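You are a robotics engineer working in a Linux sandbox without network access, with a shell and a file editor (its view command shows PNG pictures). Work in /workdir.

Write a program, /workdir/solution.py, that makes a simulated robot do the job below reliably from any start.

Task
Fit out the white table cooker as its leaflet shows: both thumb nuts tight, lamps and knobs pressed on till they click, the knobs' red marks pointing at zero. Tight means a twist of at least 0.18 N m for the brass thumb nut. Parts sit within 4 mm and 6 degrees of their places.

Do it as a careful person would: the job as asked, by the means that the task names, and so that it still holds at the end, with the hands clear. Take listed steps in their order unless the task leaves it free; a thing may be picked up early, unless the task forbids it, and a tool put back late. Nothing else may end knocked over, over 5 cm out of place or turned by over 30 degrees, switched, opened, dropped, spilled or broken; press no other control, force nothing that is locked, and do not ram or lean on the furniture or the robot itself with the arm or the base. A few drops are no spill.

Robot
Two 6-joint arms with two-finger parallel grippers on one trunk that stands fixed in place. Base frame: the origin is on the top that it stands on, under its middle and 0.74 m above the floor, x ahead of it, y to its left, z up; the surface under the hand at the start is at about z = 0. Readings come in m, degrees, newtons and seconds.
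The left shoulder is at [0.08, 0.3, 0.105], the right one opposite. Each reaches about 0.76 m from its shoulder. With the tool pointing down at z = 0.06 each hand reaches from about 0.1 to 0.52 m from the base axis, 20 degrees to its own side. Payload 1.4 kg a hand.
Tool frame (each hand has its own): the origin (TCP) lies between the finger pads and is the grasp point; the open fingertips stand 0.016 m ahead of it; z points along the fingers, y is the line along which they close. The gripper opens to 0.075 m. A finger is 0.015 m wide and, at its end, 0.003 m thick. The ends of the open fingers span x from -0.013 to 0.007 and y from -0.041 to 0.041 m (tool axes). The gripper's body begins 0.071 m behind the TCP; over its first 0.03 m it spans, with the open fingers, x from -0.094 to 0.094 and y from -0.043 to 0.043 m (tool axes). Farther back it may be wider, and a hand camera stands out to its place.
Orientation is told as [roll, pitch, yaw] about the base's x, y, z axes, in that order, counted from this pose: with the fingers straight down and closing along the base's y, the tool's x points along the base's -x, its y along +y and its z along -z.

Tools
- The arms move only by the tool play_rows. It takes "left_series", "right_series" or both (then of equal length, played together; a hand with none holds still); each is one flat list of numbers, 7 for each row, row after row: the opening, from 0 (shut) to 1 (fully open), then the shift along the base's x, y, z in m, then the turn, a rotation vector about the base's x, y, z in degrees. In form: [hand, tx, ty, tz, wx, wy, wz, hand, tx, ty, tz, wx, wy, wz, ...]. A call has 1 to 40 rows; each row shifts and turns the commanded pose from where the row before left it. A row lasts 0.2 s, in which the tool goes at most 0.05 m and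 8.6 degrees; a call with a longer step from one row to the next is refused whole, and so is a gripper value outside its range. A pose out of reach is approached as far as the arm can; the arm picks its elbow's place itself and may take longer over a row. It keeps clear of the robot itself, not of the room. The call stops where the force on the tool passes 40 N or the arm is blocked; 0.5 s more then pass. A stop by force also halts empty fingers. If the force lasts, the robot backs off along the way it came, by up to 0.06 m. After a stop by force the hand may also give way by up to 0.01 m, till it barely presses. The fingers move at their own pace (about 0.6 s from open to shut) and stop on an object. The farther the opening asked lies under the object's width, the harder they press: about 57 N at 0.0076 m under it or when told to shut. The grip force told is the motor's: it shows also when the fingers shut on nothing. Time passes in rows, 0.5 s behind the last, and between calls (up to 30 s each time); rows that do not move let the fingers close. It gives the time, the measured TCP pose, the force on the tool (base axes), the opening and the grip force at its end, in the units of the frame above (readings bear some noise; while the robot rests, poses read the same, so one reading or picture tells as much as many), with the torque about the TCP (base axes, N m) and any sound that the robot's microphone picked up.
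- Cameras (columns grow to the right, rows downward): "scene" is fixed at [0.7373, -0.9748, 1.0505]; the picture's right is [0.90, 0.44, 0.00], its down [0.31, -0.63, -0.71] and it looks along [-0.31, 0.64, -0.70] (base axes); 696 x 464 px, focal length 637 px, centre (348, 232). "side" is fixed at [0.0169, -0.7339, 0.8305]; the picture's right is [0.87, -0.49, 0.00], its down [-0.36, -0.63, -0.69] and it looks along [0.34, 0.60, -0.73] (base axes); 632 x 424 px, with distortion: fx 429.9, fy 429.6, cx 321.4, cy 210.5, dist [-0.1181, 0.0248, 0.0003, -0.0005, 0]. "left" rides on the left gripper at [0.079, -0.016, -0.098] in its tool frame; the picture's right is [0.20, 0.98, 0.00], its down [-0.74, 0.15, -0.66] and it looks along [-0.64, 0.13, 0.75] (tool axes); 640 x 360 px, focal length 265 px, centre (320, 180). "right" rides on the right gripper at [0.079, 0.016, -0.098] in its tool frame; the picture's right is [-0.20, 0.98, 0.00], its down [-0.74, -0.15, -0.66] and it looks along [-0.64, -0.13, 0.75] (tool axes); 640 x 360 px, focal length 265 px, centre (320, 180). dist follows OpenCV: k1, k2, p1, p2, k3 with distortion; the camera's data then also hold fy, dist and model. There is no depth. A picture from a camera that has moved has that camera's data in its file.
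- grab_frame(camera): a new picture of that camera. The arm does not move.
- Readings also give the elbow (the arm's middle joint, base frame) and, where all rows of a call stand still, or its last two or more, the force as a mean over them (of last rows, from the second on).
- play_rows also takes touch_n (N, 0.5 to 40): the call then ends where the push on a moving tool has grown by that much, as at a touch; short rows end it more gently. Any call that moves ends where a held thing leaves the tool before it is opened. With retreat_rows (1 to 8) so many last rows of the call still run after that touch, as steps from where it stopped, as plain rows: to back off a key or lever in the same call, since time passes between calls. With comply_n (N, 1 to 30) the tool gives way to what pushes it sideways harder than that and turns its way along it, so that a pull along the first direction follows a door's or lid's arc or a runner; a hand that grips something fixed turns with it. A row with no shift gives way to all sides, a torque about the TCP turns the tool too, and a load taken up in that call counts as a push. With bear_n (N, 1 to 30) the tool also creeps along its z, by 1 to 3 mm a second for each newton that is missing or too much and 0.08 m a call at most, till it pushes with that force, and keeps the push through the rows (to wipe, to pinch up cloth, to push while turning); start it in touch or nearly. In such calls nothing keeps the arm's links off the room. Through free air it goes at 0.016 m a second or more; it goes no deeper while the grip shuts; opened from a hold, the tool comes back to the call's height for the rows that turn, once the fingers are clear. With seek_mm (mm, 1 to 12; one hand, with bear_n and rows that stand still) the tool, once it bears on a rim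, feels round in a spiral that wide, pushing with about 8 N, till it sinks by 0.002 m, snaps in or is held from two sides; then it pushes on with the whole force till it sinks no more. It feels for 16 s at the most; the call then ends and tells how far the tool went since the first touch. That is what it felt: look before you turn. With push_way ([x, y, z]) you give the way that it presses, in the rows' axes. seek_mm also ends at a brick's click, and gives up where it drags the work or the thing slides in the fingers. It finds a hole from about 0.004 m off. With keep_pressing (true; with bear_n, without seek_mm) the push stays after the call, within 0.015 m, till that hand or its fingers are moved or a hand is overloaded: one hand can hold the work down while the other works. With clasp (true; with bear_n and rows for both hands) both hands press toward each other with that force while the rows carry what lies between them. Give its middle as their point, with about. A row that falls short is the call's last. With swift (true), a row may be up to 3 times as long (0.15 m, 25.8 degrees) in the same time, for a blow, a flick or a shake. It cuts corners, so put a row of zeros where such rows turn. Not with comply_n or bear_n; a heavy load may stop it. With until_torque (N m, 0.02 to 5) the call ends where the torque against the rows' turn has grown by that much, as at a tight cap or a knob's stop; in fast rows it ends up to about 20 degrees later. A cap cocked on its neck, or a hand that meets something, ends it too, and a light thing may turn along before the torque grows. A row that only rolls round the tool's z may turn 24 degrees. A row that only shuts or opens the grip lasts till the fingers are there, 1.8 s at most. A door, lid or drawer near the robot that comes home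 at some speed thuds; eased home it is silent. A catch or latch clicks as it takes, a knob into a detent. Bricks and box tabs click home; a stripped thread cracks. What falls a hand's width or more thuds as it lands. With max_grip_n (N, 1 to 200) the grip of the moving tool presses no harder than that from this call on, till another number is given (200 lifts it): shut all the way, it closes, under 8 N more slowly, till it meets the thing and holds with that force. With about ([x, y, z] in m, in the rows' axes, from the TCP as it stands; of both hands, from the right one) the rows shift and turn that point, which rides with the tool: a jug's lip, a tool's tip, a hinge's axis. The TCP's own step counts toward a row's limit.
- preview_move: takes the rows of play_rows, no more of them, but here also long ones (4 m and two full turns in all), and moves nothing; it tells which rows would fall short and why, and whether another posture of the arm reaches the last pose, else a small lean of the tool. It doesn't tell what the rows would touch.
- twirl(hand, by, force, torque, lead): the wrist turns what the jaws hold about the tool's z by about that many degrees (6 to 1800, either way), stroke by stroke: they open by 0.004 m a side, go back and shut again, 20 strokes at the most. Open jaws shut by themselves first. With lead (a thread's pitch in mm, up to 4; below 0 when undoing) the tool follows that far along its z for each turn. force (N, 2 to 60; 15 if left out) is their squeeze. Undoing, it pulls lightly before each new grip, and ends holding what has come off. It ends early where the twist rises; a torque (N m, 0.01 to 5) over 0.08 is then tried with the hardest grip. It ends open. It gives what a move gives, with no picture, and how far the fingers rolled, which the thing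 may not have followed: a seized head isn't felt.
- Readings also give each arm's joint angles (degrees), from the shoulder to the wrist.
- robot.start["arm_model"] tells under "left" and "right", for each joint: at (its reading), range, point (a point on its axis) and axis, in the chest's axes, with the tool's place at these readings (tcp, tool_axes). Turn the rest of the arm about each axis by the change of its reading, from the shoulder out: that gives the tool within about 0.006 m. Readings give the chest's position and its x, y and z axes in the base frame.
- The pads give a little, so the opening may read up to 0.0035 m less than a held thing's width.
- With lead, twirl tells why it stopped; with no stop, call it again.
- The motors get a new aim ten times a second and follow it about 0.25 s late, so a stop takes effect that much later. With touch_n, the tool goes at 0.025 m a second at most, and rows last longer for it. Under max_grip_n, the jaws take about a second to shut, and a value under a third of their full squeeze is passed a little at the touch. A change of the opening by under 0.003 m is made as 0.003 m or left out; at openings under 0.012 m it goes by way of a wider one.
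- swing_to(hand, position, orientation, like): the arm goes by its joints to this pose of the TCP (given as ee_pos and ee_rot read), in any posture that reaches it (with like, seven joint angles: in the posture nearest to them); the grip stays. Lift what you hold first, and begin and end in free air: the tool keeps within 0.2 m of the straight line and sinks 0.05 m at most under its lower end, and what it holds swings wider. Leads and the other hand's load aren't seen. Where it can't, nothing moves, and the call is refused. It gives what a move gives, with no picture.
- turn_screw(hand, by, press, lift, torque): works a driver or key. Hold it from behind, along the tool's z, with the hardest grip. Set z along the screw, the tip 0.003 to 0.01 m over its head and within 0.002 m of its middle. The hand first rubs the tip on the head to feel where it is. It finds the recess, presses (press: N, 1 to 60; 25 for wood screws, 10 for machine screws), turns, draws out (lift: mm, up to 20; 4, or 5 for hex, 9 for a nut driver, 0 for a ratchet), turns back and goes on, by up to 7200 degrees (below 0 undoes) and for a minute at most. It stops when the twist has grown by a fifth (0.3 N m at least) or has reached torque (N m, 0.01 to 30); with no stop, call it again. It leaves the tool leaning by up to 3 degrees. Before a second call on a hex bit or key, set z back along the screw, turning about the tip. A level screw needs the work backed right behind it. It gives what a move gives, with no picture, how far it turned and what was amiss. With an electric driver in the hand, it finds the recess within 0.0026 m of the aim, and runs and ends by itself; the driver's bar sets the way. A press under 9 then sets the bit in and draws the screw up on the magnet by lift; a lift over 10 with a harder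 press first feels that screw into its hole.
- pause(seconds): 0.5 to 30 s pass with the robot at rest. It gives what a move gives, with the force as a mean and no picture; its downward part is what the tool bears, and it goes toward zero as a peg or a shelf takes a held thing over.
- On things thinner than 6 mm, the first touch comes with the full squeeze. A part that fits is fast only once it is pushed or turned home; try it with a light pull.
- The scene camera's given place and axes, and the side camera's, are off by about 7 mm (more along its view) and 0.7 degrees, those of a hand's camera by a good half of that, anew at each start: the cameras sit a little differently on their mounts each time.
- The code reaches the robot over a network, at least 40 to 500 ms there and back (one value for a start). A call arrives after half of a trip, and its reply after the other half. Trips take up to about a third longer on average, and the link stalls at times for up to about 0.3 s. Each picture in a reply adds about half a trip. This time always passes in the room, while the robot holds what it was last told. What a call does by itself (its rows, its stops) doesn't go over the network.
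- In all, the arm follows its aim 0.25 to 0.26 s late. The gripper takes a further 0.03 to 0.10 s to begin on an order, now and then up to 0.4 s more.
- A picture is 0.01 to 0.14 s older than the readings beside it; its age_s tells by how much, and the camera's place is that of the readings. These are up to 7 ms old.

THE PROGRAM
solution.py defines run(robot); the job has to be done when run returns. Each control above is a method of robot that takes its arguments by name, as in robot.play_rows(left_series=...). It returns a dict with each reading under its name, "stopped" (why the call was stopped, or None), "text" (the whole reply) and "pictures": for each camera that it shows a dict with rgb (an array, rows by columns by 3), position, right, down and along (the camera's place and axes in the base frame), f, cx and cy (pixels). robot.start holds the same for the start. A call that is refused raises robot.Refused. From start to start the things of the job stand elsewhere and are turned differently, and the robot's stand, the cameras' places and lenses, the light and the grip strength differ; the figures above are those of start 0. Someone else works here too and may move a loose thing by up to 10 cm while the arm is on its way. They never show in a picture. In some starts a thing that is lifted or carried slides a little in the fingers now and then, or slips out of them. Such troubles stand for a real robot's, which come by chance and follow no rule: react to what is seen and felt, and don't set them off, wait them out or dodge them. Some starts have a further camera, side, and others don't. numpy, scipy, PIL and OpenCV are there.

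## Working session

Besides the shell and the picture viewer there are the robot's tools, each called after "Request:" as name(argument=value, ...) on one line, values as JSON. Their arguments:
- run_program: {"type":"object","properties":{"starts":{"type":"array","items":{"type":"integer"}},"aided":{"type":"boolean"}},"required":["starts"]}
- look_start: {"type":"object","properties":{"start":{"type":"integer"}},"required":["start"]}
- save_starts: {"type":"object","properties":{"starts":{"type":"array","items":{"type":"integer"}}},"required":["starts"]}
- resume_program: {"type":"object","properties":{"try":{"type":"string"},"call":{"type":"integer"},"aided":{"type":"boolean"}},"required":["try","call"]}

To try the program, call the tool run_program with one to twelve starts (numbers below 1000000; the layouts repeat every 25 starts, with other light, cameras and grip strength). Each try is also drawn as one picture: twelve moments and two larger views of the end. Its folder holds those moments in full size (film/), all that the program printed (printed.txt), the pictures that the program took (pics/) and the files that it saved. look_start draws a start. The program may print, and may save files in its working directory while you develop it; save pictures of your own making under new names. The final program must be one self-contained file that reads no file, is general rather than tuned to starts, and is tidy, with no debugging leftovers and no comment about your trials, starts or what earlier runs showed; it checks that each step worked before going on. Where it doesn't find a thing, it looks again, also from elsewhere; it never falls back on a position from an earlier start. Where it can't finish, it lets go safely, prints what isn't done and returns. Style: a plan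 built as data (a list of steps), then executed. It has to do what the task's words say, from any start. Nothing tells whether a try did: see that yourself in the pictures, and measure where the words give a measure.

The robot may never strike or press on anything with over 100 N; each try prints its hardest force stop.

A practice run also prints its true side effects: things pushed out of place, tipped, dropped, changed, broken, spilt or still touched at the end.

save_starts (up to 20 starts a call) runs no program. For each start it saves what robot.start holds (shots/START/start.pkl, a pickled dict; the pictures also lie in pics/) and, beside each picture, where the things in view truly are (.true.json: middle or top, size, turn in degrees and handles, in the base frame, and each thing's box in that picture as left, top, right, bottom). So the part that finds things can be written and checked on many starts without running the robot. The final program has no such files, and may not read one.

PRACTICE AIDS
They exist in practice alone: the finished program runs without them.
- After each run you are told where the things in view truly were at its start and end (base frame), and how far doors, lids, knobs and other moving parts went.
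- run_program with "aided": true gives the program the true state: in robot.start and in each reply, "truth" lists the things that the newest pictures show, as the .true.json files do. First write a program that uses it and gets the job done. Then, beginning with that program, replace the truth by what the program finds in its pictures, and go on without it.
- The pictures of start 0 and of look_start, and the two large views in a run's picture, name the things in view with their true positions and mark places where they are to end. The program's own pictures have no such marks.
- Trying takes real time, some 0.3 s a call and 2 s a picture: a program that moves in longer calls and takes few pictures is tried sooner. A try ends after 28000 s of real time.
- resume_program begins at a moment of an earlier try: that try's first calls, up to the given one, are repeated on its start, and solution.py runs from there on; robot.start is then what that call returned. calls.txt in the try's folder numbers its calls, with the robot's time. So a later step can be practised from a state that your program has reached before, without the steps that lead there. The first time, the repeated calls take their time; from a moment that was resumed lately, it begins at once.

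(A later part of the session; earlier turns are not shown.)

```bash
cd /workdir; ls; wc -l src/*.py
```

```text
dev
pics
runs
shots
solution.py
src
start0
v
vz.py
    99 src/a_base.py
   148 src/b_arm.py
   184 src/c_shape.py
   214 src/d_models.py
   190 src/e_vision.py
   357 src/f_world.py
   322 src/g_hand.py
   126 src/h_survey.py
   227 src/i_plan.py
   154 src/j_job.py
   423 src/k_job.py
  2444 total
```

```bash
cd /workdir; cat src/i_plan.py
```

```text
# ------------------------------------------------------------------------------------------------
# The plan, and choosing how to hold a thing
# ------------------------------------------------------------------------------------------------

class Slot:
    """A part's place in the pan's frame, in millimetres.

    engage is how far above that place the part meets what guides it, and play how far off it may be there.
    slack is how far above its place it may be let go; travel how much farther it is then screwed or pressed down.
    host is the slot whose part has the hole or the shaft that this one goes on.
    """

    def __init__(self, name, kind, at, engage, play, slack=0, travel=0, host=None):
        self.name, self.kind, self.host, self.place = name, kind, host, shift(*np.array(at) * MM)
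        self.engage, self.play, self.slack, self.travel = engage * MM, play * MM, slack * MM, travel * MM


def both_sides(name, kind, at, z, hosts=(None, None), **numbers):
    return [Slot(f"{word} {name}", kind, (at[0], side * at[1], z), host=host, **numbers)
            for word, side, host in zip(("right", "left"), (-1, 1), hosts)]


SPRING_SLOTS = [Slot(f"spring {k + 1}", SPRING, (*at, 8), 10.5, 1.5, slack=4) for k, at in enumerate(PEGS_AT)]
BLOCK_SLOTS = [Slot("capacitor", CAPACITOR, (*CAPACITOR_AT, 8), 6, 1.1, slack=2),
               Slot("terminal block", TERMINAL, (*TERMINAL_AT, 8), 6, 1.1, slack=2)]
REGULATOR_SLOTS = both_sides("regulator", REGULATOR, REGULATOR_AT, 8, engage=6, play=1.1, slack=2)
ELEMENT_SLOTS = both_sides("element", ELEMENT, ELEMENT_AT, 28, engage=11, play=2)
PANEL_SLOT = Slot("control panel", PANEL, (STUD_AT[0], 0, 36.2), 17, 1)
NUT_SLOTS = both_sides("thumb nut", NUT, STUD_AT, 44.5, engage=8.5, play=1, travel=5.3)
LAMP_SLOTS = [Slot(f"{paint} lamp", LAMPS[paint], (STUD_AT[0], y, 24), 15.2, 1.8, slack=6, travel=1.8, host=PANEL_SLOT)
              for paint, y in (("orange", -LAMP_AT), ("red", LAMP_AT))]
KNOB_SLOTS = both_sides("knob", KNOB, REGULATOR_AT, 44.8, REGULATOR_SLOTS, engage=9.7, play=1, travel=1.3)
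INNER_SLOTS = SPRING_SLOTS + BLOCK_SLOTS + REGULATOR_SLOTS

# Each step names a method of Job and the slots that it works on, in the order of the leaflet.
PLAN = [
    *(("fit", slot) for slot in INNER_SLOTS),
    ("review", *INNER_SLOTS),
    *(("fit", slot) for slot in ELEMENT_SLOTS + [PANEL_SLOT]),
    *((action, slot) for slot in NUT_SLOTS for action in ("fit", "run_down", "tighten")),
    *((action, slot) for slot in LAMP_SLOTS for action in ("fit", "press")),
    *((action, slot) for slot in KNOB_SLOTS for action in ("fit", "press", "point")),
    ("review", *BLOCK_SLOTS, *ELEMENT_SLOTS, *LAMP_SLOTS, *KNOB_SLOTS),
]

PARTS = [slot.kind for action, slot, *_ in PLAN if action == "fit"]

HOVER = 30 * MM
GAPS = (4.5 * MM, 2.2 * MM)
STEEPEST = 52 * DEG


def tilt_of(tools):
    return np.arccos(-tools[..., 2, 2].clip(-1, 1))


def backed(tool, distance):
    """The tool frame drawn back as nearly straight up as the plane of its pads allows."""
    return shift(*distance * unit(EZ - tool[:3, 1] * tool[2, 1])) @ tool


def fingers_down(tip, tilts):
    """Tool frames with the fingertips at a point: for each tilt, two clockwise turns in small steps."""
    return np.array([[shift(*tip) @ turn(EZ, -angle * DEG) @ turn(EY, tilt * DEG) @ frame(DOWN) @ shift(z=-FINGERTIP)
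                      for angle in range(0, 720, 5)] for tilt in tilts])


def longest_run(flags):
    """The indices of the longest unbroken row of true flags."""
    labels = ndimage.label(flags)[0]
    return np.flatnonzero(labels == np.bincount(labels, flags).argmax()) if flags.any() else []


def next_offset(misses, play):
    """Where a part is likeliest to go in, counted from where its place is seen, given where it did not."""
    offsets = grid((0, 0), (6 * MM, 6 * MM), 0.25 * MM)
    belief = (1 + np.sum((offsets / max(MM, 0.7 * play)) ** 2, -1) / 3) ** -2.5
    for age, miss in enumerate(misses[::-1]):
        belief *= 1 - 0.8 * 0.98 ** age * np.exp(-np.sum(((offsets - miss)[..., :2] / play) ** 2, -1) ** 2)
    return offsets.reshape(-1, 3)[ndimage.gaussian_filter(belief, 3 * play / MM, mode="constant").argmax()]


def rate(hand, tools, widths, terrain, gap=GAPS[1], hover=HOVER):
    """How well a hand can come down to each tool frame and work its fingers there: 1.5 at best, -9 if not at all."""
    shape, quality = tools.shape[:-2], np.full(tools.shape[:-2], -9.0).ravel()
    tools, widths = tools.reshape(-1, 4, 4), np.broadcast_to(widths, shape).ravel()
    usable = np.flatnonzero((tilt_of(tools) < STEEPEST) & (np.abs(tools[:, 2, 1]) < 0.45)
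                            & (hand.side * tools[:, 1, 3] > -0.27))
    for k in np.array_split(usable, len(usable) // 2000 + 1):
        room = np.minimum(*(room_in_joints(hand.arm.posture(shift(z=z) @ tools[k])) for z in (0, hover)))
        k, room = k[room > 0.5 * DEG], room[room > 0.5 * DEG]
        tips = np.minimum(*(headroom(TIP_POINTS, tools[k], widths[k] + g, terrain, terrain.near) for g in (0, 2 * gap)))
        k, room, tips = k[tips > 0], room[tips > 0], tips[tips > 0]
        body, cramped = (headroom(points, tools[k], widths[k] + 2 * gap, terrain, terrain.wide)
                         for points in (BODY_POINTS, TIP_POINTS[::3]))
        quality[k] = np.where(body > 0, 1.5 - 0.45 * (tilt_of(tools[k]) / (45 * DEG)) ** 2
                              - 0.6 * (1 - room / (10 * DEG)).clip(0) - 0.25 * (2.5 - tips / MM).clip(0)
                              - 0.1 * (5 - body / MM).clip(0) - 0.05 * (-cramped / MM).clip(0, 6), -9)
    return quality.reshape(shape)


class Planner:
    """Weighs the ways of bringing one thing to its place: at once, or by putting it down and taking it anew."""

    GOOD = 0.35

    def __init__(self, hands, slot, goal, terrain):
        self.hands, self.slot, self.kind, self.terrain = hands, slot, slot.kind, terrain
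        self.endings = list(itertools.product(sorted({0, slot.slack}), slot.kind.same))
        self.goals = np.array([shift(z=early) @ goal @ same for early, same in self.endings])
        self.firm = -0.04 * (self.kind.depths.max() - self.kind.depths) / MM
        self.rng = np.random.default_rng(0)
        self.at_goal = {hand: self.rate_goals(hand, self.kind.grasps, self.kind.widths).max(0) + self.firm
                        for hand in hands}
        self.enough = min(0.2, max(quality.max() for quality in self.at_goal.values()) - 0.5)

    def rate_goals(self, hand, grasps, widths):
        """Quality for each of the goal frames and each grasp."""
        tools = self.goals[:, None] @ grasps
        quality = rate(hand, tools, widths, self.terrain, hover=self.slot.engage + 20 * MM)
        quality -= 0.9 * (tilt_of(tools) / (45 * DEG)) ** 2 * (self.slot.travel > 0)
        return quality - np.array([[0.2 * (early > 0)] for early, _ in self.endings])

    def free_spots(self):
        """The roomiest places on the bench, the boards, the pan's floor and the panel."""
        top = self.terrain.top
        level = (self.terrain.near - cv2.erode(top, np.ones((3, 3), np.uint8)) < 0.3 * MM) & (top > -MM)
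        room = cv2.distanceTransform((level & ((top < 10 * MM) | (np.abs(top - 39.2 * MM) < MM))).astype(np.uint8),
                                     cv2.DIST_L2, 3) * MM
        spots = grid((0.28, self.goals[0, 1, 3] * 0.1), (0.17, 0.44), 4 * MM).reshape(-1, 3)
        spots[:, 2] = self.terrain.height(spots)
        room, chosen = room[self.terrain.cell(spots)].clip(0, self.kind.shape.reach + 0.04), []
        while room.max() > self.kind.shape.reach * 0.9 + 3 * MM and len(chosen) < 24:
            chosen.append(np.r_[spots[room.argmax()], room.max()])
            room[np.linalg.norm(spots - chosen[-1][:3], axis=1) < 0.06] = 0
        return np.array(chosen).reshape(-1, 4)

    def ways_to_rest(self, grasps, merit):
        """The best ways of letting go over the origin: grasp index, frame at rest, frame at the release."""
        kind, ways = self.kind, []
        rolls = np.array(turns_about(EZ, 24)) if kind.is_round else np.eye(4)[None]
        for up in kind.rests:
            rests = kind.resting(up) @ (kind.same if kind.spins else kind.same[:, None] @ rolls).reshape(-1, 4, 4)
            if abs(up[2]) > 0.99:
                rests = rests[np.unique(np.round(rests[:, 2, 2]), return_index=True)[1]]
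            tools = rests[:, None] @ grasps
            tilt = np.where(np.abs(tools[..., 2, 1]) < 0.15, tilt_of(tools), math.pi)
            score = merit - 0.45 * ((tilt - 15 * DEG).clip(0) / (45 * DEG)) ** 2 + self.rng.uniform(0, 0.1, tilt.shape)
            for i, k in zip(*np.unravel_index(np.argsort(-score, None)[:24], score.shape)):
                corners, middle = apply(rests[i], kind.shape.corners), apply(rests[i], kind.shape.middle)
                ahead = unit(tools[i, k, :3, 2] * [1, 1, 0] + 1e-9)
                tipping = math.atan2((corners[corners[:, 2] < MM] @ ahead).max(), middle[2])
                lean = np.clip(tilt[i, k] - 28 * DEG, 0, min(0.6 * tipping, 30 * DEG))
                leaning = shift(*middle) @ turn(np.cross(ahead, -EZ), lean) @ shift(*-middle) @ rests[i]
                if tilt[i, k] - lean < STEEPEST:
                    ways.append((k, rests[i], shift(z=-apply(leaning, kind.shape.corners)[:, 2].min()) @ leaning))
        return ways

    def prospects(self, poses):
        """How near a thing at rest in each of these poses is to its place."""
        kind = self.kind
        frames = (poses[:, None] @ kind.same[::3 if kind.spins else 1])[:, :, None]
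        rights = np.arccos(-kind.grasps[:, 2, 2].clip(-1, 1)) < 58 * DEG
        value = np.zeros(len(poses))
        for hand in self.hands:
            for bonus, merit in ((1.5, self.at_goal[hand]), (0.2, np.where(rights, 1 + self.firm, -9))):
                tilts = tilt_of(frames @ kind.grasps[merit > self.GOOD]) if (merit > self.GOOD).any() else None
                if tilts is None:
                    continue
                usable = np.flatnonzero(merit > self.GOOD)
                score = merit[usable] - 0.45 * (tilts.min(1) / (45 * DEG)) ** 2 + self.rng.uniform(0, 0.3, len(usable))
                picked = usable[np.argsort(-score, 1)[:, :16]]
                quality = rate(hand, frames @ kind.grasps[picked][:, None], kind.widths[picked][:, None], self.terrain)
                quality = np.minimum(quality.max(1), merit[picked]).max(1)
                value = np.maximum(value, np.where(quality > self.GOOD, quality + bonus, 0))
        return value

    def stopover(self, hand, grasps, widths, merit):
        """The best way to put the thing down: quality, prospect, grasp index, frames at rest and at the release."""
        ways, spots = self.ways_to_rest(grasps, merit), self.free_spots()
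        if not ways or not len(spots):
            return -9, 0, 0, None, None
        index, rests, releases = map(np.array, zip(*ways))
        places = np.array([[shift(*spot[:3]) @ turn(EZ, a * DEG) for a in range(0, 360, 20)] for spot in spots])
        quality = rate(hand, places[:, :, None] @ (releases @ grasps[index]), widths[index], self.terrain, GAPS[0])
        quality = np.minimum(quality - 0.3 * (1 - spots[:, 3, None, None] / spots[0, 3]), merit[index])
        ups = np.round(rests[:, 2, 2])
        picks = []
        for spot, up in itertools.product(range(len(spots)), np.unique(ups)):
            own = np.where(ups == up, quality[spot], -9)
            picks += [(spot, yaw, own[yaw].argmax()) for yaw in np.argsort(-own.max(1))[:8] if own[yaw].max() > 0]
        if not picks:
            return -9, 0, 0, None, None
        spot, yaw, way = np.array(picks).T
        poses = places[spot, yaw] @ rests[way]
        prospect = self.prospects(poses)
        carried = np.linalg.norm(poses[:, :2, 3] - (self.goals[0, :2, 3] + hand.tool[:2, 3]) / 2, axis=1)
        k = np.argmax(quality[spot, yaw, way] + prospect - 0.5 * carried)
        return (quality[spot[k], yaw[k], way[k]], prospect[k], index[way[k]], poses[k],
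                places[spot[k], yaw[k]] @ releases[way[k]])

    def pick(self, pose, shunned=()):
        """The best way to take the thing: score, hand, the tool's frame in the thing's, its width, the finger gap."""
        kind, choices, ratings = self.kind, [], {}
        tools = (pose @ kind.same)[:, None] @ kind.grasps
        for hand in self.hands:
            quality = np.array([rate(hand, tools, kind.widths, self.terrain, gap) - 0.2 * k
                                for k, gap in enumerate(GAPS)])
            for tool in shunned:
                quality -= 0.3 * (np.einsum("skij,ij->sk", tools[..., :3, :3], tool[:3, :3]) > 2.85)
            ratings[hand], best = quality, quality.max((0, 1)) + self.firm
            both = np.minimum(best, self.at_goal[hand])
            k = np.argmax(both + 0.3 * (best + self.at_goal[hand]))
            choices.append((both[k], hand, k))
        if max(choice[0] for choice in choices) < 0.75:
            for hand in self.hands:
                best = ratings[hand].max((0, 1)) + self.firm
                usable = np.flatnonzero(best > -0.3)
                if len(usable):
                    quality, prospect, k, *_ = self.stopover(hand, kind.grasps[usable], kind.widths[usable], best[usable])
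                    choices.append((min(quality, 1.1) - 0.35 + 0.25 * (min(prospect, 2.5) - 2.5), hand, usable[k]))
        score, hand, k = max(choices, key=lambda choice: choice[0])
        gap, same = np.unravel_index(ratings[hand][:, :, k].argmax(), ratings[hand].shape[:2])
        if TRACE: trace("plan", kind.name, ["%.2f %s" % (c[0], c[1].name) for c in choices], "tilt", round(tilt_of(tools[same, k]) / DEG))
        return score, hand, kind.same[same] @ kind.grasps[k], kind.widths[k], GAPS[gap]
```

```bash
cd /workdir; cat src/k_job.py
```

```text
# ------------------------------------------------------------------------------------------------
# Taking things up and putting them down
# ------------------------------------------------------------------------------------------------

class Handler(Bench):

    def holder(self):
        return next((hand for hand in self.hands if hand.held), None)

    def recover(self):
        """After a trouble: frees fingers that grip a fitted part, and feels whether a carried one is still there."""
        for hand in self.hands:
            if hand.held:
                hand.set_opening(0, max_grip_n=hand.held.kind.squeeze)
                if hand.width < 3 * MM:
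                    thing, hand.held = hand.held, None
                    print(f"the {thing.kind.name} has slipped out of the {hand.name} hand")
                    self.rescan(hand.tool[:2, 3], (0.13, 0.13))
            elif hand.opening == 0 and hand.width > 4 * MM:
                self.let_go(hand, hand.width)

    def fetch(self, slot, goal):
        """Takes up a part for a slot, first of all one that lies in the pan. Gives the hand that holds it."""
        def effort(thing):
            in_pan = np.all(np.abs(apply(inv(self.pan.pose), thing.middle)[:2]) < (0.14, 0.2))
            in_the_way = norm(thing.middle[:2] - goal[:2, 3]) < 2.5 * thing.kind.shape.reach
            return (norm(thing.middle - goal[:3, 3]) + (abs(thing.pose[2, 2]) < 0.99) + len(thing.failed_grasps)
                    - 1.5 * in_pan - 3 * (in_pan and in_the_way))

        thing = min(self.find(slot.kind), key=effort)
        if not thing.sure and abs(thing.pose[2, 2]) < 0.999:
            self.inspect(thing)
        planner = Planner(self.hands, slot, goal, Terrain(self.others(thing)))
        score, hand, grasp, width, play = planner.pick(thing.pose, thing.failed_grasps)
        if score < -2:
            thing.failed_grasps.append(np.eye(4))
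            self.inspect(thing)
            raise Trouble(f"there is no room to take the {thing.kind.name}")
        terrain = self.make_way(hand)
        hand.opening = min((width + 2 * play) / hand.FULL_WIDTH, 1.0)
        hand.travel(backed(thing.pose @ grasp, HOVER), terrain, 15 * MM)
        self.refresh(hand, thing)
        self.grip(hand, thing, grasp, width)
        return hand

    def refresh(self, hand, thing):
        """Takes a picture of a loose thing under the hand, and corrects its place by it."""
        others = self.others(thing)
        scene = Scene(hand.view(), others)
        firmness = firm_at(thing.kind, thing.pose, [3 * MM, 3 * MM, 0.3 * MM], [0.3 * DEG, 0.3 * DEG, 6 * DEG])
        fit = track(thing.kind, thing.pose, firmness, scene, others)
        if not fit or marks_belie(thing.kind, fit.pose, scene):
            self.inspect(thing)
            raise Trouble(f"the {thing.kind.name} lay otherwise than it had seemed")
        thing.pose = fit.pose

    def grip(self, hand, thing, grasp, width):
        """Comes down round a thing, shuts the fingers and lifts it."""
        tool = thing.pose @ grasp
        thing.failed_grasps.append(tool)
        thing.sure = False
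        for attempt in range(3):
            near = backed(tool, 22 * MM)
            hand.follow([*hand.line(hand.tool, near, 2), *hand.line(near, tool)])
            if TRACE: trace("grip off", mmdeg(gap(inv(tool) @ hand.tool, np.eye(4))))
            if np.all(np.abs((inv(tool) @ hand.tool)[:3, 3]) < np.array([2, 2.5, 2]) * MM):
                break
            hand.move(backed(hand.tool, HOVER), heed=0)
        else:
            raise Trouble(f"the fingers do not get down round the {thing.kind.name}")
        hand.set_opening(0, max_grip_n=thing.kind.squeeze)
        if TRACE: trace("width %.1f of %.1f force %.0f" % (hand.width / MM, width / MM, hand.reply[hand.name + "_grip_force"]), mmdeg(gap(inv(tool) @ hand.tool, np.eye(4))))
        if not -5 * MM < hand.width - width < 3 * MM:
            self.let_go(hand, max(width, hand.width))
            self.inspect(thing)
            raise Trouble(f"the fingers did not shut on the {thing.kind.name} as they should")
        off = gap(inv(tool) @ hand.tool, np.eye(4)) * [1, 0, 1, 0, 1, thing.kind.is_round]
        hand.held, hand.held_width = thing, hand.width
        hand.in_hand = hand.as_gripped = inv(grasp @ moved(np.eye(4), off))
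        self.things.remove(thing)
        thing.failed_grasps.pop()
        hand.lift(HOVER)
        self.see_held(hand, hand.view())

    def see_held(self, hand, view):
        """Learns from a picture how the hand holds its part. Tells whether it was to be seen."""
        kind, scene = hand.held.kind, Scene(view, self.things)
        pose = view.tool @ hand.as_gripped
        for looseness in (1, 3, 6):
            firmness = firm_in(view.tool, pose, np.array([1.5 * looseness, 0.4, looseness]) * MM,
                               np.array([1.5, 4 * looseness, 5 if kind.is_round else 1.5]) * DEG)
            fit = track(kind, pose, firmness, scene, self.things)
            if fit and (looseness == 1 or fit.merit > 0.5 and fit.count > 20):
                hand.in_hand = inv(view.tool) @ fit.pose
                if TRACE: trace("in hand", looseness, mmdeg(gap(hand.in_hand, hand.as_gripped)))
                if looseness > 1:
                    hand.as_gripped = hand.in_hand
                return True
        return False

    def let_go(self, hand, width):
        """Opens the fingers just enough and draws them away."""
        if hand.held:
            hand.held.pose = hand.tool @ hand.in_hand
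            self.things.append(hand.held)
        hand.held = None
        hand.set_opening(width + 7 * MM)
        hand.move(backed(hand.tool, HOVER), last=0.25, heed=0)

    def put_down(self, hand, planner):
        """Puts the part down where it can be taken in a better way, or else back where it was."""
        thing, grasp = hand.held, inv(hand.in_hand)
        quality, _, _, rest, release = planner.stopover(hand, grasp[None], np.array([hand.width]), np.ones(1))
        if TRACE: trace("stopover", quality, rest is not None and rest[:3, 3])
        if rest is None:
            rest = release = thing.pose
        hand.travel(shift(z=15 * MM) @ release @ grasp, self.make_way(hand), 15 * MM)
        hand.move(shift(z=-2.5 * MM) @ release @ grasp, heed=0)
        self.let_go(hand, hand.width)
        thing.pose, thing.sure = rest, True
        self.refresh(hand, thing)


# ------------------------------------------------------------------------------------------------
# The job
# ------------------------------------------------------------------------------------------------

class Job(Handler):
    TRIES, DABS = 12, 32
    CLUTCH_GRIP, SEATED_TORQUE, TIGHT_TORQUE, WIDE = 13, 0.12, 0.48, 14 * MM
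    PUSHES = (8, 0), (14, 0), (19, 0), (23, 0), (15, 3), (20, 5), (27, 0), (25, 6)

    def __init__(self, robot):
        super().__init__(robot)
        self.done, self.snaps_before = set(), 0

    @property
    def snaps(self):
        return sum(hand.snaps for hand in self.hands)

    def execute(self, plan):
        """Works on the first step that is not done, until all are or one has failed too often."""
        tries = collections.Counter()
        while self.open_steps(plan) and tries[self.open_steps(plan)[0]] < self.TRIES:
            step = action, *slots = self.open_steps(plan)[0]
            tries[step] += 1
            if TRACE: self.checkpoint(step, tries[step])
            try:
                self.recover()
                getattr(self, action)(*slots)
                self.done.add(step)
            except (Trouble, ValueError, IndexError) as trouble:
                print(f"{describe(step)}: {trouble}")
                if TRACE: trace("TROUBLE", trouble, "" if isinstance(trouble, Trouble) else traceback.format_exc())

    def open_steps(self, plan):
        return [step for step in plan if step not in self.done]

    def leave(self):
        """Puts down what is still held and takes both hands clear."""
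        for _ in range(3):
            try:
                self.recover()
                hand = self.holder()
                if hand:
                    slot = next(slot for _, slot, *_ in PLAN if slot.kind is hand.held.kind)
                    self.put_down(hand, self.planner(slot))
                for hand in self.hands:
                    hand.park(Terrain(self.things))
                return
            except Trouble as trouble:
                print(trouble)

    def part_in(self, slot):
        return next((thing for thing in self.things if slot and thing.slot is slot), None)

    def undo(self, slot, reason):
        """Counts a part as loose again, and its steps as not done."""
        thing = self.part_in(slot)
        thing.slot, thing.sure = None, False
        self.done = {step for step in self.done if slot not in step}
        self.inspect(thing)
        raise Trouble(f"the {slot.name} {reason}")

    def goal(self, slot):
        """A part's place, shifted along with the part that it goes on."""
        goal, host = self.pan.pose @ slot.place, self.part_in(slot.host)
        if host:
            goal[:2, 3] = (host.pose @ inv(slot.host.place) @ slot.place)[:2, 3]
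        return goal

    def planner(self, slot):
        return Planner(self.hands, slot, self.goal(slot), Terrain(self.things))

    def fit(self, slot):
        """Brings a part to its place, by way of the bench if it has to be held otherwise."""
        for stopovers in range(4):
            hand = self.holder() or self.fetch(slot, self.goal(slot))
            planner = self.planner(slot)
            quality = planner.rate_goals(hand, inv(hand.in_hand)[None], hand.width)[:, 0]
            if TRACE: trace("goal quality", quality.max().round(2))
            if quality.max() > planner.enough - 0.4 * stopovers and abs(hand.width - hand.held_width) < 3 * MM:
                break
            self.put_down(hand, planner)
        else:
            raise Trouble("the part cannot be held as its place needs")
        thing, (early, same) = hand.held, planner.endings[quality.argmax()]
        thing.pose, hand.in_hand, hand.as_gripped = (T @ inv(same) for T in (thing.pose, hand.in_hand, hand.as_gripped))
        above = shift(z=slot.engage + 20 * MM) @ self.goal(slot)
        hand.travel(above @ inv(hand.in_hand), self.make_way(hand), 15 * MM)
        self.snaps_before = self.snaps
        if not self.feel_in(hand, slot, early):
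            thing.failed_grasps.append(thing.pose @ inv(hand.in_hand))
            self.put_down(hand, planner)
            self.inspect(thing)
            self.rescan(above[:2, 3], (0.08, 0.08), 3)
            raise Trouble("the part does not go into its place")
        self.let_go(hand, hand.width)
        thing.slot = slot
        self.confirm(slot, [hand.view()])

    def aim(self, hand, slot):
        """Takes a picture of the held part over its place, and gives the frame that the part is to reach."""
        view = hand.view()
        seen = self.sight_pan(view, [Thing(hand.held.kind, view.tool @ hand.in_hand)])
        self.see_held(hand, view)
        return seen @ self.goal(slot)

    def feel_in(self, hand, slot, early):
        """Dabs the held part at its place, here and there, until it goes in. Tells whether it did."""
        kind, goal = hand.held.kind, self.aim(hand, slot)
        landings, drift, blocked, depth = [], np.zeros(3), 0, slot.engage - early
        for count in range(self.DABS):
            tip, mouth = hand.in_hand[:3, 3], shift(z=slot.engage) @ goal
            offset = next_offset([apply(tool, tip) - mouth[:3, 3] for tool in landings], slot.play)
            tool = shift(*offset - drift) @ mouth @ inv(hand.in_hand)
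            away = apply(hand.tool, tip) - apply(tool, tip)
            if count == 0 or norm(away[:2]) > 4 * MM or away[2] < -3 * MM or norm(gap(hand.tool, tool)[3:5]) > 2 * DEG:
                hand.poise(tool, tip, 8 * MM)
                away[2] = 0
            hand.ease_off(tip, mouth[2, 3] + max(8 * MM, away[2] + 5 * MM))
            if TRACE: hover = apply(hand.tool, tip) - mouth[:3, 3]
            hand.dab(tool, tip, min(8 * MM, depth + 3 * MM), not kind.is_round or not kind.spins)
            landings.append(hand.tool)
            landed = apply(hand.tool, tip) - mouth[:3, 3]
            if TRACE: trace("dab", count, "hover", (hover / MM).round(1), "aim", offset[:2] / MM, "landed", (landed / MM).round(1), (gap(hand.tool, tool)[3:] / DEG).round(1), hand.reply[hand.name + "_contact_force"])
            passed, blocked = landed[2] < -3 * MM, blocked + (landed[2] > 5.5 * MM)
            if passed:
                hand.move(shift(*landed[:2], early - 2.5 * MM) @ goal @ inv(hand.in_hand), heed=0)
            elif blocked > 4:
                break
            else:
                drift[:2] += (landed - offset)[:2].clip(-1.5 * MM, 1.5 * MM) * max(0.3, 1 / (count + 1.5))
            if passed or count % (2 if kind.mass else 6) == 0:
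                goal = self.aim(hand, slot)
                high = (apply(hand.tool @ hand.in_hand, kind.feet) - apply(goal, kind.feet))[:, 2].max()
                if TRACE: trace("seen", mmdeg(gap(hand.tool @ hand.in_hand, goal)), "high %.1f early %.0f" % (high / MM, early / MM), "IN" * bool(high < early + depth / 2))
                if high < early + depth / 2:
                    return True
        return False

    def offset_in(self, slot, view, sunk):
        """How far from its place a view shows a fitted part; None if it does not show it there."""
        thing, seen = self.part_in(slot), self.sight_pan(view)
        others, goal = self.others(thing), seen @ shift(z=-sunk) @ self.goal(slot)
        spread = np.array([0.8, 0.8, 2] if slot.travel else [3, 3, 0.2]) * MM
        twist = (12 if thing.kind is KNOB else 4) * DEG
        scene = Scene(view, others)
        fit = track(thing.kind, goal, firm_at(thing.kind, goal, spread, [0.3 * DEG, 0.3 * DEG, twist]), scene, others)
        if TRACE: trace("CHECK", slot.name, fit and mmdeg(gap(fit.pose, goal)))
        if not fit or marks_belie(thing.kind, fit.pose, scene):
            return None
        angle = mark_angle(view, fit.pose) if thing.kind is KNOB else 0.0
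        if angle is None:
            return None
        fit.pose = fit.pose @ turn(EZ, angle)
        off = gap(fit.pose, goal)
        if norm(off[:2]) > 3 * MM or abs(off[2]) > 4 * MM or abs(off[5]) > 5 * DEG and not (thing.kind.spins or slot.host):
            return None
        thing.pose = inv(seen) @ fit.pose
        return off

    def confirm(self, slot, views, sunk=0.0):
        """Makes sure that a part sits in its slot, from these views or else from closer ones. Gives its offset."""
        points = apply(self.goal(slot), slot.kind.feet[::12] * [1, 1, 0] + slot.kind.height * EZ)
        for closer in (False, True):
            views = self.look(points, 3, max(0.11, slot.kind.shape.reach)) if closer else views
            offsets = [off for off in (self.offset_in(slot, view, sunk) for view in views) if off is not None]
            if offsets:
                return np.median(offsets, 0)
        self.undo(slot, "does not sit in its place")

    def review(self, *slots):
        """Looks the fitted parts over once more."""
        for on_the_left in (False, True):
            own = [slot for slot in slots if (slot.place[1, 3] > 0) == on_the_left]
            views = self.look(np.array([apply(self.goal(slot), slot.kind.height * EZ) for slot in own]), 3, 0.14)
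            for slot in own:
                self.confirm(slot, best_views(views, self.goal(slot)[:3, 3], 3, slot.kind.shape.reach), slot.travel)

    def press(self, slot):
        """Presses a part home with the shut fingertips, harder and harder and rocking it, until it snaps in."""
        thing = self.part_in(slot)
        tools = fingers_down(apply(thing.pose, slot.kind.height * EZ), (0, -15, 15)).reshape(-1, 4, 4)
        terrain = Terrain(self.others(thing))
        quality = np.array([rate(hand, shift(z=-4 * MM) @ tools, 0, terrain, 0) - 0.4 * hand.arm.posture(tools)[:, 1]
                            for hand in self.hands])
        side, k = np.unravel_index(np.nanargmax(quality), quality.shape)
        hand = self.hands[side]
        for attempt in range(2):
            hand.opening = 0.0
            hand.travel(shift(z=20 * MM) @ tools[k], self.make_way(hand), 10 * MM)
            tool = self.sight_pan(hand.view()) @ tools[k]
            hand.move(shift(z=-2 * MM) @ tool, heed=0)
            for force, rocking in self.PUSHES:
                hand.push(force, rocking)
                if TRACE: trace("push", force, rocking, mmdeg(gap(hand.tool, tool)), hand.reply[hand.name + "_contact_force"])
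                if self.snaps > self.snaps_before:
                    break
            hand.push(1)
            hand.lift(HOVER)
            snapped = self.snaps > self.snaps_before
            self.confirm(slot, [hand.view()], slot.travel * snapped)
            if snapped:
                return
        self.undo(slot, "does not snap in")

    def straddle(self, slot, tip, share):
        """Lowers open fingers round a fitted round part, at some share of the longest stroke that turns it clockwise.

        Gives the hand and the postures of that stroke.
        """
        terrain, width = Terrain(self.others(self.part_in(slot))), slot.kind.widths[0]
        strokes = [(hand, tools[longest_run(rate(hand, tools, width, terrain, self.WIDE / 2, 10 * MM) > 0)])
                   for hand in self.hands for tools in fingers_down(tip, (0, -8, -16))]
        hand, tools = max(strokes, key=lambda stroke: len(stroke[1]) - 15 * tilt_of(stroke[1][:1]).sum())
        first = int(share * len(tools))
        hand.opening = (width + self.WIDE) / hand.FULL_WIDTH
        hand.travel(shift(z=25 * MM) @ tools[first], self.make_way(hand), 10 * MM)
        tools = self.sight_pan(hand.view()) @ tools
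        hand.move(tools[first])
        if TRACE: trace("straddle", hand.name, len(tools) * 5, "tilt %.0f" % (tilt_of(tools[0]) / DEG), mmdeg(gap(hand.tool, tools[first])))
        return hand, hand.arm.posture(tools, hand.way)

    def clasp(self, hand, slot, force):
        hand.set_opening(0, max_grip_n=force)
        if abs(hand.width - slot.kind.widths[0]) > 4 * MM:
            self.let_go(hand, slot.kind.widths[0])
            self.undo(slot, "is not between the fingers")

    def point(self, slot):
        """Turns a knob until its red mark points at zero."""
        for _ in range(5):
            off = self.confirm(slot, [], slot.travel * (("press", slot) in self.done))[5]
            if TRACE: trace("MARK OFF %.1f" % (off / DEG))
            if abs(off) < 2 * DEG:
                return
            axis = self.part_in(slot).pose[:3, 3]
            hand, _ = self.straddle(slot, axis + 6 * MM * EZ, 0.5)
            self.clasp(hand, slot, 15)
            if TRACE: before = hand.tool
            hand.twist(hand.tool, -off)
            if TRACE: trace("turned", mmdeg(gap(hand.tool, before)), hand.torque)
            self.let_go(hand, hand.width + 4 * MM)
        self.undo(slot, "does not point at zero")

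    def run_down(self, slot):
        """Spins a nut down its stud, with a grip so light that it slips once the nut is seated."""
        hand, stroke = self.straddle(slot, apply(self.goal(slot), (6 * MM - slot.travel) * EZ), 0)
        width = slot.kind.widths[0]
        for count in range(int(3600 * DEG / np.ptp(stroke[:, 5])) + 1):
            self.clasp(hand, slot, self.CLUTCH_GRIP)
            try:
                hand.follow(stroke, 1.25, heed=0, bear=2, until_torque=self.SEATED_TORQUE)
            except Trouble as stop:
                if TRACE: trace("STOP", stop, hand.reply[hand.name + "_moment"], hand.width)
                break
            if TRACE: trace("stroke", count, hand.reply[hand.name + "_moment"], hand.reply[hand.name + "_contact_force"], "grip", hand.reply[hand.name + "_grip_force"], mmdeg(gap(hand.tool, hand.arm.tool(stroke[-1], hand.way))))
            hand.set_opening(width + self.WIDE)
            hand.follow(stroke[::-1], 1.25)
        self.let_go(hand, width + 7 * MM)

    def tighten(self, slot):
        """Twists a seated nut with a hard grip, a little at a time, until it resists enough."""
        hand, _ = self.straddle(slot, apply(self.goal(slot), (6 * MM - slot.travel) * EZ), 0.2)
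        self.clasp(hand, slot, 200)
        start, angle = hand.tool, 0.0
        while angle < 64 * DEG and (angle < 8 * DEG or hand.torque < self.TIGHT_TORQUE):
            angle += 4 * DEG
            hand.twist(start, -angle)
            if TRACE: trace("twist", mmdeg(gap(hand.tool, start)), hand.reply[hand.name + "_moment"], hand.width)
        tight = hand.torque >= self.TIGHT_TORQUE
        hand.play([hand.idle])
        self.let_go(hand, slot.kind.widths[0] + 7 * MM)
        if not tight:
            self.done.discard(("run_down", slot))
            raise Trouble("the nut still turns")
        if self.confirm(slot, [], slot.travel)[2] > 2 * MM:
            raise Trouble("the nut is not down on the panel")


def describe(step):
    action, *slots = step
    return f"{action.replace('_', ' ')} {slots[0].name if len(slots) == 1 else 'the fitted parts'}"


def run(robot):
    job = Job(robot)
    for _ in range(3):
        try:
            job.survey()
            break
        except Trouble as trouble:
            print(trouble)
    else:
        print("not done: the bench could not be surveyed, so nothing is fitted")
        return
    job.execute(PLAN)
    job.leave()
    for step in job.open_steps(PLAN):
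        print("not done:", describe(step))
```

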